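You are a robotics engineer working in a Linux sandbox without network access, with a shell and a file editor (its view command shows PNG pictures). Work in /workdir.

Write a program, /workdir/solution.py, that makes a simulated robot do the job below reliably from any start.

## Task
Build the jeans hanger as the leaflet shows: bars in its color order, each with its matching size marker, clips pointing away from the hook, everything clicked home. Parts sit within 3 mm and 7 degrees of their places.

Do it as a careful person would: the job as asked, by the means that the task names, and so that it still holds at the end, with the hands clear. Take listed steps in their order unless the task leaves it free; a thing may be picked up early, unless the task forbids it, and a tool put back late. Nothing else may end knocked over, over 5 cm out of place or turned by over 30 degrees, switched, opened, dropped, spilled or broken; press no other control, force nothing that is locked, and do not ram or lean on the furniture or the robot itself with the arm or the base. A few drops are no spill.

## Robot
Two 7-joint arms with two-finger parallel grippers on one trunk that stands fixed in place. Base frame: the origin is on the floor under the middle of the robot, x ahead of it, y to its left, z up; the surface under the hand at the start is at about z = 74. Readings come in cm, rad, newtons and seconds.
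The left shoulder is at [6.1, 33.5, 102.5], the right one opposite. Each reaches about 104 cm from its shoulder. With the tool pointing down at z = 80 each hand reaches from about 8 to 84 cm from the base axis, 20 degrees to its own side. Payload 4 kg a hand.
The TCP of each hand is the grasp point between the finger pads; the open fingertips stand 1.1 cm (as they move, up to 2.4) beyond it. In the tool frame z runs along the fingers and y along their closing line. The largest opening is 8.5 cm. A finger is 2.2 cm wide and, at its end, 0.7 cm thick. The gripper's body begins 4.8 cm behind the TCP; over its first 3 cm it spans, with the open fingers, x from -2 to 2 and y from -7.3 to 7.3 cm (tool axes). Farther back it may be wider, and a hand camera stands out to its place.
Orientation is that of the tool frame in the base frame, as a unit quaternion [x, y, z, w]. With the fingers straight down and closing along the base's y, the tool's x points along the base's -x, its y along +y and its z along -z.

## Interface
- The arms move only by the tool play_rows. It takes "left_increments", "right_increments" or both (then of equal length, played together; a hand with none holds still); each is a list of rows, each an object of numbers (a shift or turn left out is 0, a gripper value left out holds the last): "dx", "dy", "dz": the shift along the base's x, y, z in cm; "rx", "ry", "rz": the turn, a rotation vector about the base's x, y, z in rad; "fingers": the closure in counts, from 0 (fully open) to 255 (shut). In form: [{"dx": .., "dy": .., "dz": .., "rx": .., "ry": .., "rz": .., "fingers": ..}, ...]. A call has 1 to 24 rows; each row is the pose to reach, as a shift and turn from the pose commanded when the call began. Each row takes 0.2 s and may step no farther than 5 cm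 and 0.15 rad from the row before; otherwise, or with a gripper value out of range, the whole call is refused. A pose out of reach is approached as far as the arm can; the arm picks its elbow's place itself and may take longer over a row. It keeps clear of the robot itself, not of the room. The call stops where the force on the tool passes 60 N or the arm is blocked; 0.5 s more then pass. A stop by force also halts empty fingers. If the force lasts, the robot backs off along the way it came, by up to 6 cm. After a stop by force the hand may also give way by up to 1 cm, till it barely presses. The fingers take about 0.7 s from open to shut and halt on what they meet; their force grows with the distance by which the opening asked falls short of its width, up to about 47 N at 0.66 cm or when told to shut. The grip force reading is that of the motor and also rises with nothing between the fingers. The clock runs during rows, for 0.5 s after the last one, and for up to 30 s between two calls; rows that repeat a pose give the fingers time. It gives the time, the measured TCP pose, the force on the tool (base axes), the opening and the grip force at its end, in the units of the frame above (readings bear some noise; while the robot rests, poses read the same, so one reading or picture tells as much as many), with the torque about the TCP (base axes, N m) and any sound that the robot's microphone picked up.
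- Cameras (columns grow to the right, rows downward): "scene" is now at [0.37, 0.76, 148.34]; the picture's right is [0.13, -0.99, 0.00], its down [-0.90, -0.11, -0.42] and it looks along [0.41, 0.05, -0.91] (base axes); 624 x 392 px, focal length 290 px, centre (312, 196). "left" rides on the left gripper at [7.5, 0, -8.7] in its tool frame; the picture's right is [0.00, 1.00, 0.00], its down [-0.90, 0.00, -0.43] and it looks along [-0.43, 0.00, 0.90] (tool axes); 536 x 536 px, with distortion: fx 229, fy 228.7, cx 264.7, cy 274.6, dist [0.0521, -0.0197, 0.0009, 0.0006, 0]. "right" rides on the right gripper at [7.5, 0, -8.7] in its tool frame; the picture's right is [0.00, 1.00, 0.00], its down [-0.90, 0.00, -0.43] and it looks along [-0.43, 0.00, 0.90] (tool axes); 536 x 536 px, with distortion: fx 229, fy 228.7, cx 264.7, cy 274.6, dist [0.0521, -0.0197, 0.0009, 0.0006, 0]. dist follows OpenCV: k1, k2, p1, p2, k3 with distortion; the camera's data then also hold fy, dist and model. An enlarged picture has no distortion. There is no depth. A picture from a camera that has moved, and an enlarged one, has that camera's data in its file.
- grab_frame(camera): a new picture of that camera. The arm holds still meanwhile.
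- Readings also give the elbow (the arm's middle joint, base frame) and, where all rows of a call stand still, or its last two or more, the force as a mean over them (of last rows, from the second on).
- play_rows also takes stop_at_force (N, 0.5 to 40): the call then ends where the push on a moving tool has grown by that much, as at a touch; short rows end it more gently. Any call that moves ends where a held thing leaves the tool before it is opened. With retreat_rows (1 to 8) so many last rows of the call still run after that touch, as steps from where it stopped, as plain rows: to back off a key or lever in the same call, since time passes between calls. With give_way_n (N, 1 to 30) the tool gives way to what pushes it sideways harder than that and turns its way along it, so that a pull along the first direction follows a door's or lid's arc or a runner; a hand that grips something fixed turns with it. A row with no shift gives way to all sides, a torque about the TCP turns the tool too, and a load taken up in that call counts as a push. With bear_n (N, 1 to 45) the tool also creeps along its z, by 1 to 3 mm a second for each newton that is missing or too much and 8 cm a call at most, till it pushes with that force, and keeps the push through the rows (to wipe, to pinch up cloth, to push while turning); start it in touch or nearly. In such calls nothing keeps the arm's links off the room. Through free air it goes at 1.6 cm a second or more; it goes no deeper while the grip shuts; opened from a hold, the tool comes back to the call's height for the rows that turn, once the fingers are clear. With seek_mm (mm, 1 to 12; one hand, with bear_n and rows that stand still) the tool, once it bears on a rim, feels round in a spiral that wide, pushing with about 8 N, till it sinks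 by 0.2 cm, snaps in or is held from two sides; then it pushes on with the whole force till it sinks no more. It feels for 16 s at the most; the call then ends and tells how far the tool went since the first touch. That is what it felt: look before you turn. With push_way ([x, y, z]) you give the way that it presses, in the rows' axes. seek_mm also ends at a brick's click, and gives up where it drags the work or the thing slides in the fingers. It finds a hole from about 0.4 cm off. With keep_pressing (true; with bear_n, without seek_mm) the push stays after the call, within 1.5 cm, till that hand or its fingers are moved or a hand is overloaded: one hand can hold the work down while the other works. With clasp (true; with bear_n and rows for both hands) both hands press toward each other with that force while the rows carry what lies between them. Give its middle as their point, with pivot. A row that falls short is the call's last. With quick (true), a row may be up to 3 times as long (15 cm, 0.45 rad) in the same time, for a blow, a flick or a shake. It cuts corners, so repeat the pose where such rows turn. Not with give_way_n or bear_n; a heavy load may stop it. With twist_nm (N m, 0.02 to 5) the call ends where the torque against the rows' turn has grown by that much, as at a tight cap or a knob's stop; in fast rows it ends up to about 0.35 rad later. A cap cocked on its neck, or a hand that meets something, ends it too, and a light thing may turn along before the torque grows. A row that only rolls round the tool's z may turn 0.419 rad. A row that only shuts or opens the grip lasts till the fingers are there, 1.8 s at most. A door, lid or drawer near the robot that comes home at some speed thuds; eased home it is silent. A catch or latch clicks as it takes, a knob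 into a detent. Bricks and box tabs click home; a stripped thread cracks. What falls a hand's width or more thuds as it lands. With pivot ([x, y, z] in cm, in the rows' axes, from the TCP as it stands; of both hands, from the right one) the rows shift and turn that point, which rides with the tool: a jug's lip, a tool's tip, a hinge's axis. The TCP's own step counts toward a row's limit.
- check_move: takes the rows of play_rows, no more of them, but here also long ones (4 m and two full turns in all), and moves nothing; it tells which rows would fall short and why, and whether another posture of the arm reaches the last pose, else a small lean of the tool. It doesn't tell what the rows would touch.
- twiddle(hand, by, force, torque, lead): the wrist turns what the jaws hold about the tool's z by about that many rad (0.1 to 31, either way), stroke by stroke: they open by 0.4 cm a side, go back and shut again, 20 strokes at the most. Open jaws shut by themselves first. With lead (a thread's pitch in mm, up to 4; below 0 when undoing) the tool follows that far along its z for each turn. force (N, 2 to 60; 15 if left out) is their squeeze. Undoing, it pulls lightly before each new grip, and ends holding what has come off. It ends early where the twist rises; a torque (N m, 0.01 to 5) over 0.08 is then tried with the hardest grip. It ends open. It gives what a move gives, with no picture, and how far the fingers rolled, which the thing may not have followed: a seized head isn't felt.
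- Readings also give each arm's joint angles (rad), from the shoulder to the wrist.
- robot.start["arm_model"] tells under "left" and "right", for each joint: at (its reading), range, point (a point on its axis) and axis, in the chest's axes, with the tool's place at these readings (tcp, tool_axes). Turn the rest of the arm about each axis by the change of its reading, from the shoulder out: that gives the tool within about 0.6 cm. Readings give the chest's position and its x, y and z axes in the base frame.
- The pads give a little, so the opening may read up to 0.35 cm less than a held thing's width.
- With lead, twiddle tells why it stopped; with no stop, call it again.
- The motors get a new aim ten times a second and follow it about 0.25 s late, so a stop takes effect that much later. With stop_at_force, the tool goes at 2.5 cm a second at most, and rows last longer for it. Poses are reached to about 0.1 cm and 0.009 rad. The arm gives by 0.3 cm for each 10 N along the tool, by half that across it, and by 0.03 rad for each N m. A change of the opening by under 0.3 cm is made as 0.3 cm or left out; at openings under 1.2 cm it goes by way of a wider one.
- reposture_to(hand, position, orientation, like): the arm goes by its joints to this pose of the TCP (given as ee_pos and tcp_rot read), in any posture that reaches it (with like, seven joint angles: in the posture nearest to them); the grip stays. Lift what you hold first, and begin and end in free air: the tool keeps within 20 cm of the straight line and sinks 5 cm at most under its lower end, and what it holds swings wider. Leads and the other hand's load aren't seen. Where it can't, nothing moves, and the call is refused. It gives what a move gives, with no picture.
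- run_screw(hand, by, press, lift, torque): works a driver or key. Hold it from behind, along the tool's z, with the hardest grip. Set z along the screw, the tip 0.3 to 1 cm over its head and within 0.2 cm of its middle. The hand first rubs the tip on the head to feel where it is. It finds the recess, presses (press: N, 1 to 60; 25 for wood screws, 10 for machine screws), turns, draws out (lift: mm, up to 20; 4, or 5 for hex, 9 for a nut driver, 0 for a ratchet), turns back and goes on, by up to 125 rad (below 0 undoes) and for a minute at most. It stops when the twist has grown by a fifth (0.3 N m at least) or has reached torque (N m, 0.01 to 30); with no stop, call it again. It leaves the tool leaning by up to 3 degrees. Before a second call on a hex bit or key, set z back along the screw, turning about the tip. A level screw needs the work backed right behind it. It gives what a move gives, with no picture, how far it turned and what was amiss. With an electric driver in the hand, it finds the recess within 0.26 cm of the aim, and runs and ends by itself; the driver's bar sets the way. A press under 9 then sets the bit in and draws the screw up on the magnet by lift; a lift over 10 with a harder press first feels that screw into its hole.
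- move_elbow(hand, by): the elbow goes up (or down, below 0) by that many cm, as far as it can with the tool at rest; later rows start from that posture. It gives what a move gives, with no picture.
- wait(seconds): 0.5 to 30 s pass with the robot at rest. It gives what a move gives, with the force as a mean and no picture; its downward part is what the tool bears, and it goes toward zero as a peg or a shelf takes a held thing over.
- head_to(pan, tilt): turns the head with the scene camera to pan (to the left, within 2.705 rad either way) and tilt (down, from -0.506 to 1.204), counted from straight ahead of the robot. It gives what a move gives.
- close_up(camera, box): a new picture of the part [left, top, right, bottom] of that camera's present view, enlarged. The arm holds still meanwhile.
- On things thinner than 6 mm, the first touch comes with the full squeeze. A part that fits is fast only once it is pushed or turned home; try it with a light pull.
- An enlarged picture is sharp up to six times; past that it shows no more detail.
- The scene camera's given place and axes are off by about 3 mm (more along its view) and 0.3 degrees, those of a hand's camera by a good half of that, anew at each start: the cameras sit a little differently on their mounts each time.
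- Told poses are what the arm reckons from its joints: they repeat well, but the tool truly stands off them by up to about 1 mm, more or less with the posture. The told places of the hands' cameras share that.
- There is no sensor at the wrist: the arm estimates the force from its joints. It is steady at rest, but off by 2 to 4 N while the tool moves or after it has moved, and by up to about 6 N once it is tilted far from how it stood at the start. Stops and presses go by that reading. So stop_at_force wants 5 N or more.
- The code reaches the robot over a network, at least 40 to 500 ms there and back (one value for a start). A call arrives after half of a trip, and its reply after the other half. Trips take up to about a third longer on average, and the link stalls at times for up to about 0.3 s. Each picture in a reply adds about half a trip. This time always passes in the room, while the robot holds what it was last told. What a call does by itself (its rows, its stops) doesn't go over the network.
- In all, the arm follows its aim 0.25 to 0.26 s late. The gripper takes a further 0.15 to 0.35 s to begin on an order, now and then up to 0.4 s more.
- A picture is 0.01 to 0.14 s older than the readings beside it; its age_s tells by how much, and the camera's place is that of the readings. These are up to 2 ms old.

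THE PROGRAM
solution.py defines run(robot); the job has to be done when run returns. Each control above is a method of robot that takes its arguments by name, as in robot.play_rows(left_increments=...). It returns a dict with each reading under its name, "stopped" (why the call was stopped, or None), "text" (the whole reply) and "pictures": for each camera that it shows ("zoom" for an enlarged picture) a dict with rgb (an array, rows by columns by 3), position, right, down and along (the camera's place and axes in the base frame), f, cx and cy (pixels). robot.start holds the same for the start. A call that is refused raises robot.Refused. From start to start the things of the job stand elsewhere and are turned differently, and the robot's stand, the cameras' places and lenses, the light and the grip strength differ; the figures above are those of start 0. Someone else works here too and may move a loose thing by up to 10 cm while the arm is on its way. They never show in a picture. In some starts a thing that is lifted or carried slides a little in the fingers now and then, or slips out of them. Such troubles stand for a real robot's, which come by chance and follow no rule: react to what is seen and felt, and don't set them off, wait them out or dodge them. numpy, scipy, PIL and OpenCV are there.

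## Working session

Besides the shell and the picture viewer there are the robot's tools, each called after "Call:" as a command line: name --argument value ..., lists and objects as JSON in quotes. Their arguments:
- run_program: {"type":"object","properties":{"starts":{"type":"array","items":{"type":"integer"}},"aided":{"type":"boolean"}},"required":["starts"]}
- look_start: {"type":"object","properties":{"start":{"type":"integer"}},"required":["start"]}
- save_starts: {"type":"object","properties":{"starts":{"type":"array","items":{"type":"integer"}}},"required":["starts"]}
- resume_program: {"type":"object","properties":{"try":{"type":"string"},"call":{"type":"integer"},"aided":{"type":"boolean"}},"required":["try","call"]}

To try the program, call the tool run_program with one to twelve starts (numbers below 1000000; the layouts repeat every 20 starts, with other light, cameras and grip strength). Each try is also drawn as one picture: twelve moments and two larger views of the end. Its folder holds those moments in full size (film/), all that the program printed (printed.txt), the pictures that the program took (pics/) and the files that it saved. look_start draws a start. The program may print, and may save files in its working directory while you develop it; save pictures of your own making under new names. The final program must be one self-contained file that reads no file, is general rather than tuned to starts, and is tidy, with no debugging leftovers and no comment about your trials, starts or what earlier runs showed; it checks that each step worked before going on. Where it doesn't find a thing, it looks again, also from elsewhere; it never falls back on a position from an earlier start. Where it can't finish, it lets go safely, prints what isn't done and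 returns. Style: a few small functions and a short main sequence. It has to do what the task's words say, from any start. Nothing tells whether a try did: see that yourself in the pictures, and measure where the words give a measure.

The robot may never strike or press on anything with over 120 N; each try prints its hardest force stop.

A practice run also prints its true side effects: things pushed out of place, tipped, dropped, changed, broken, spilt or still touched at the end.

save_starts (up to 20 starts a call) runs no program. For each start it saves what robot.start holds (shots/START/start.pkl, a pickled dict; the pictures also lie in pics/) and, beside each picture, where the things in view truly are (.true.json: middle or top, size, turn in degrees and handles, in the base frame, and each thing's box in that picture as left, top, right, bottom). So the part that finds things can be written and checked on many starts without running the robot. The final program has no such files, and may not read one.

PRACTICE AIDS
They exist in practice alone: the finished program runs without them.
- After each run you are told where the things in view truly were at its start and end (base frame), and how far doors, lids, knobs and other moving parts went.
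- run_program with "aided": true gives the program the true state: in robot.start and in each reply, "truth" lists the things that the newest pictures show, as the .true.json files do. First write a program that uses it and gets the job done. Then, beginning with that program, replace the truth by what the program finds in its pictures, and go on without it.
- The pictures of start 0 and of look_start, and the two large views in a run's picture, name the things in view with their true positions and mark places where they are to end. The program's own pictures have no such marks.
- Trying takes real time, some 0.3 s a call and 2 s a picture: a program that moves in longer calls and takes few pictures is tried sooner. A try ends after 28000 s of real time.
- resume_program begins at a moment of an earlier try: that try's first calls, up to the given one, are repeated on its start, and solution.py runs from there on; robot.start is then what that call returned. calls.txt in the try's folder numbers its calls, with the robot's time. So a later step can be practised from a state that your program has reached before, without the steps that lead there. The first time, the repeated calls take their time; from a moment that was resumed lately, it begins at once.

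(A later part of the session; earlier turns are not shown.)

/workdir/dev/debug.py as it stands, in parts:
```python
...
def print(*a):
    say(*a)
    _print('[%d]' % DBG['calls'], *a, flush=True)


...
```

View /tmp/m.png

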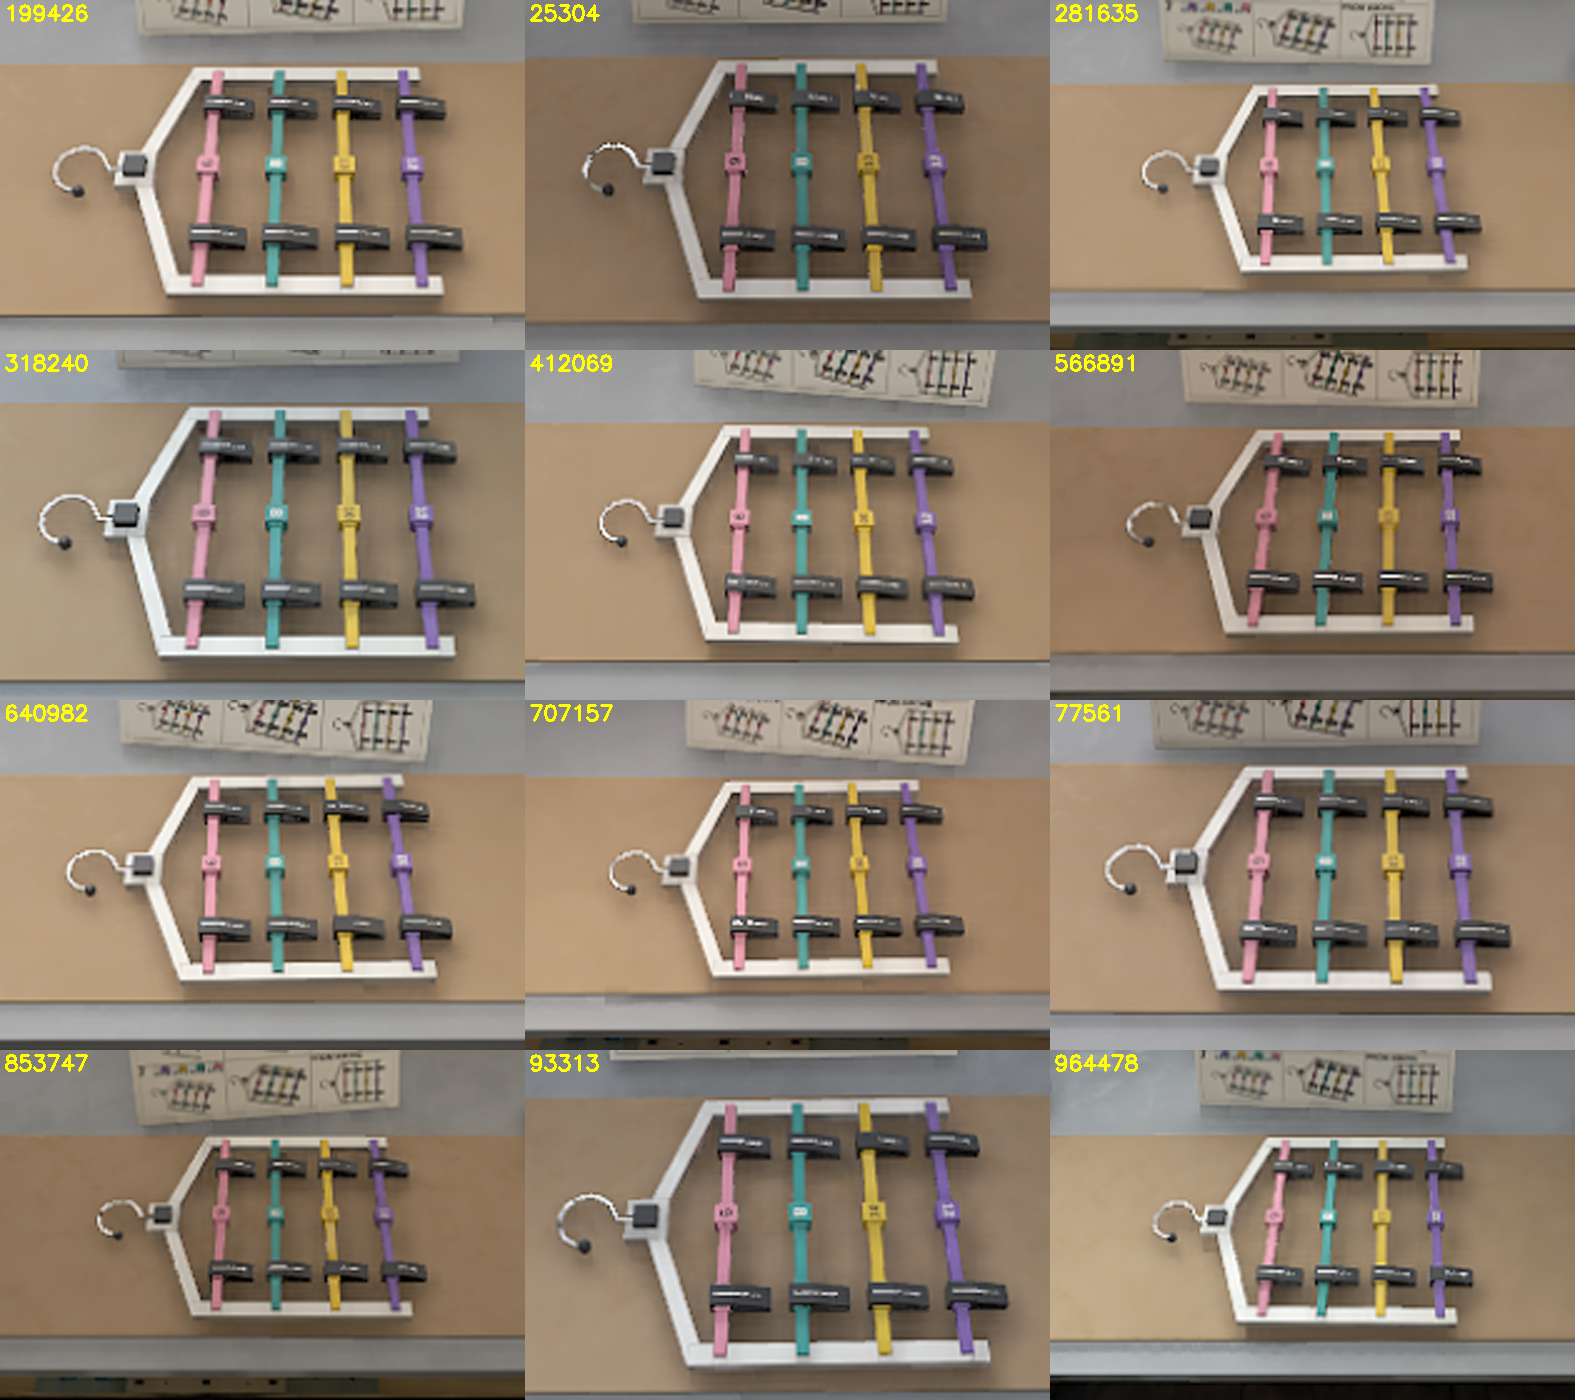

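```bash
cd /workdir && sed -n 476,494p runs/032_start77561/calls.txt | tr '\n' ';'; echo; sed -n 98,143p runs/032_start412069/calls.txt | tr '\n' ';'; echo; sed -n 160,200p runs/032_start412069/calls.txt | tr '\n' ';'
```

```text
476 670.2 s play_rows;477 671.3 s play_rows;478 672.7 s play_rows;479 675.8 s play_rows;480 676.8 s reposture_to;481 676.8 s check_move;482 681.4 s play_rows;483 681.4 s close_up;484 682.2 s check_move;485 683.4 s play_rows;486 684.1 s play_rows;487 686.1 s play_rows;488 687.9 s play_rows;489 689.1 s play_rows;490 691.9 s play_rows;491 694.9 s play_rows;492 699.4 s play_rows;493 706.1 s reposture_to;494 706.2 s close_up;
98 154.9 s check_move;99 158.3 s play_rows;100 158.4 s close_up;101 158.9 s check_move;102 160.1 s play_rows;103 160.8 s play_rows;104 162.8 s play_rows;105 164.2 s play_rows;106 165.4 s play_rows;107 165.5 s close_up;108 168.6 s play_rows;109 169.8 s play_rows;110 169.9 s close_up;111 170.0 s close_up;112 171.5 s play_rows;113 172.2 s play_rows;114 173.0 s play_rows;115 173.8 s play_rows;116 174.6 s play_rows;117 175.4 s play_rows;118 176.2 s play_rows;119 178.1 s play_rows;120 178.9 s play_rows;121 181.1 s play_rows;122 183.3 s play_rows;123 184.9 s play_rows;124 185.9 s play_rows;125 187.1 s play_rows;126 189.2 s play_rows;127 190.0 s play_rows;128 190.8 s play_rows;129 191.5 s play_rows;130 192.3 s play_rows;131 193.1 s play_rows;132 193.9 s play_rows;133 194.6 s play_rows;134 195.4 s play_rows;135 196.2 s play_rows;136 197.0 s play_rows;137 197.8 s play_rows;138 198.6 s play_rows;139 199.4 s play_rows;140 200.7 s play_rows;141 203.1 s play_rows;142 209.8 s reposture_to;143 209.9 s close_up;
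160 229.4 s close_up;161 230.8 s close_up;162 239.0 s reposture_to;163 239.1 s check_move;164 242.1 s play_rows;165 242.2 s close_up;166 243.5 s check_move;167 244.7 s play_rows;168 245.4 s play_rows;169 247.4 s play_rows;170 248.8 s play_rows;171 250.0 s play_rows;172 250.1 s close_up;173 252.0 s play_rows;174 253.2 s play_rows;175 253.3 s close_up;176 253.4 s close_up;177 254.8 s play_rows;178 255.6 s play_rows;179 256.4 s play_rows;180 257.1 s play_rows;181 257.9 s play_rows;182 258.8 s play_rows;183 259.6 s play_rows;184 261.7 s play_rows;185 262.5 s play_rows;186 264.7 s play_rows;187 266.3 s play_rows;188 267.9 s play_rows;189 268.9 s play_rows;190 270.0 s play_rows;191 272.6 s play_rows;192 273.4 s play_rows;193 274.2 s play_rows;194 274.9 s play_rows;195 275.7 s play_rows;196 276.5 s play_rows;197 277.3 s play_rows;198 278.1 s play_rows;199 278.9 s play_rows;200 279.6 s play_rows;
```

```bash
cd /workdir && cat > solution.py <<'EOF'
def run(robot):
    print("\n".join(line for line in robot.start["text"].splitlines() if any(k in line for k in ("stopped", "_force", "gap", "ee_pos"))))
EOF
```

```text
(no output)
```

Call:
resume_program --try "032_start77561" --call 490

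```text
start 77561: the program ran to its end; ended at 692 s after 0 calls; force stops 0; side effects: none; picture: runs/033_start77561/film.png
truly, at the start (base frame, cm): hanger frame middle [50.5, 4.8, 75.4], turned -90.0 degrees; hanger hook middle [40.1, 26.6, 75.7], turned -90.0 degrees; pink hanger bar middle [50.8, 39.9, 75.3], turned -90.0 degrees; teal hanger bar middle [50.9, 48.9, 75.3], turned -90.0 degrees; yellow hanger bar middle [50.8, 35.4, 75.3], turned -90.0 degrees; purple hanger bar middle [50.8, 44.4, 75.3], turned -90.0 degrees; hanger clip middle [42.8, -19.9, 75.6], turned 102.0 degrees; hanger clip middle [49.9, -21.0, 75.8], turned -98.0 degrees; hanger clip middle [55.1, -23.0, 75.6], turned 96.0 degrees; hanger clip middle [61.6, -19.7, 75.6], turned 31.0 degrees; hanger clip middle [43.6, -29.9, 75.8], turned -98.0 degrees; hanger clip middle [49.2, -30.5, 75.6], turned 81.0 degrees; hanger clip middle [54.0, -36.9, 75.4], turned -70.0 degrees; hanger clip middle [63.0, -32.9, 75.6], turned 109.0 degrees; pink size marker middle [32.6, -21.6, 75.4], turned 115.0 degrees; teal size marker middle [44.3, -36.4, 75.4], turned -121.0 degrees
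truly, at the end (base frame, cm): hanger frame middle [50.5, 4.3, 75.4], turned -90.0 degrees; hanger hook middle [50.4, 23.6, 76.2], turned -90.0 degrees; pink hanger bar middle [50.5, 11.4, 76.1], turned -90.0 degrees; teal hanger bar middle [50.5, 3.9, 76.1], turned -90.0 degrees; yellow hanger bar middle [50.5, -3.6, 76.1], turned -90.0 degrees; purple hanger bar middle [50.4, -11.1, 76.1], turned -90.0 degrees; hanger clip middle [41.9, -12.7, 76.2], turned -90.0 degrees; hanger clip middle [42.0, 9.8, 76.2], turned -90.0 degrees; hanger clip middle [59.0, 9.7, 76.2], turned -90.0 degrees; hanger clip middle [59.0, 2.2, 76.2], turned -90.0 degrees; hanger clip middle [42.0, 2.3, 76.2], turned -90.0 degrees; hanger clip middle [42.0, -5.2, 76.2], turned -90.0 degrees; hanger clip middle [55.7, -18.7, 75.8], turned -11.0 degrees; hanger clip middle [63.1, -32.9, 75.6], turned 109.0 degrees; pink size marker middle [32.7, -21.6, 75.4], turned 114.0 degrees; teal size marker middle [44.3, -36.3, 75.4], turned -122.0 degrees
left_ee_pos: [28.0, 72.02, 95.65]
left_force: [-1.0, -1.8, 0.1]
left_finger_gap: 0.0
left_grasp_force: 45.9
right_ee_pos: [56.33, -15.03, 81.83]
right_force: [-1.4, -0.2, -1.1]
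right_finger_gap: 4.28
right_grasp_force: 2.0
stopped in row 12 (right hand): the held thing left the tool; the commanded pose is now the measured one
```

Call:
resume_program --try "032_start412069" --call 139

```text
start 412069: the program ran to its end; ended at 199 s after 0 calls; force stops 0; side effects: hanger bar0 is still touched; picture: runs/034_start412069/film.png
truly, at the start (base frame, cm): hanger frame middle [45.1, -0.6, 75.4], turned -90.0 degrees; hanger hook middle [34.5, 24.1, 75.7], turned -4.0 degrees; pink hanger bar middle [45.1, 34.5, 75.3], turned -90.0 degrees; teal hanger bar middle [45.1, 43.5, 75.3], turned -90.0 degrees; yellow hanger bar middle [45.1, 30.0, 75.3], turned -90.0 degrees; purple hanger bar middle [45.1, 39.0, 75.3], turned -90.0 degrees; hanger clip middle [38.1, -32.8, 75.6], turned -15.0 degrees; hanger clip middle [44.7, -26.4, 75.8], turned -98.0 degrees; hanger clip middle [51.3, -26.4, 75.8], turned -87.0 degrees; hanger clip middle [58.7, -21.8, 75.6], turned 13.0 degrees; hanger clip middle [58.8, -33.1, 75.6], turned 22.0 degrees; hanger clip middle [38.8, -38.2, 75.6], turned 163.0 degrees; hanger clip middle [51.4, -35.4, 75.8], turned -84.0 degrees; hanger clip middle [57.2, -39.7, 75.6], turned 25.0 degrees; pink size marker middle [39.4, -23.8, 75.7], turned -133.0 degrees; teal size marker middle [45.9, -35.3, 75.7], turned -146.0 degrees
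truly, at the end (base frame, cm): hanger frame middle [45.2, -0.8, 75.4], turned -90.0 degrees; hanger hook middle [45.1, 18.5, 76.2], turned -90.0 degrees; pink hanger bar middle [45.2, 6.2, 76.5], turned -90.0 degrees; teal hanger bar middle [45.1, 43.5, 75.3], turned -90.0 degrees; yellow hanger bar middle [45.1, 30.0, 75.3], turned -90.0 degrees; purple hanger bar middle [45.1, 39.0, 75.3], turned -90.0 degrees; hanger clip middle [38.1, -32.9, 75.6], turned -15.0 degrees; hanger clip middle [44.7, -26.4, 75.8], turned -98.0 degrees; hanger clip middle [51.3, -26.4, 75.8], turned -87.0 degrees; hanger clip middle [58.8, -21.9, 75.6], turned 13.0 degrees; hanger clip middle [58.8, -33.1, 75.6], turned 22.0 degrees; hanger clip middle [38.8, -38.2, 75.6], turned 163.0 degrees; hanger clip middle [51.4, -35.4, 75.8], turned -84.0 degrees; hanger clip middle [57.3, -39.7, 75.6], turned 25.0 degrees; pink size marker middle [39.4, -23.8, 75.7], turned -133.0 degrees; teal size marker middle [45.9, -35.3, 75.7], turned -146.0 degrees
left_ee_pos: [42.09, 6.0, 79.5]
left_force: [-8.2, 9.9, 50.7]
left_finger_gap: 0.0
left_grasp_force: 37.3
right_ee_pos: [27.9, -72.01, 95.73]
right_force: [0.4, -0.3, 1.1]
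right_finger_gap: 8.52
right_grasp_force: 0.0
```

```bash
cd /workdir && cp dev/solution_029.py solution.py && cmp solution.py runs/032_start964478/solution.py && echo "restored, identical to the tested file"; wc -l solution.py
```

```text
restored, identical to the tested file
1674 solution.py
```

```bash
cd /workdir && for d in runs/029_* runs/030_* runs/032_*; do cmp -s solution.py $d/solution.py && echo same; done | uniq -c; python3 -c "import solution; print(solution.run)"; grep -lE "slipped|stopped on its way" runs/029_*/printed.txt runs/030_*/printed.txt runs/032_*/printed.txt | wc -l
```

```text
     36 same
<function run at 0x7fb3b8d7f6a0>
11
```

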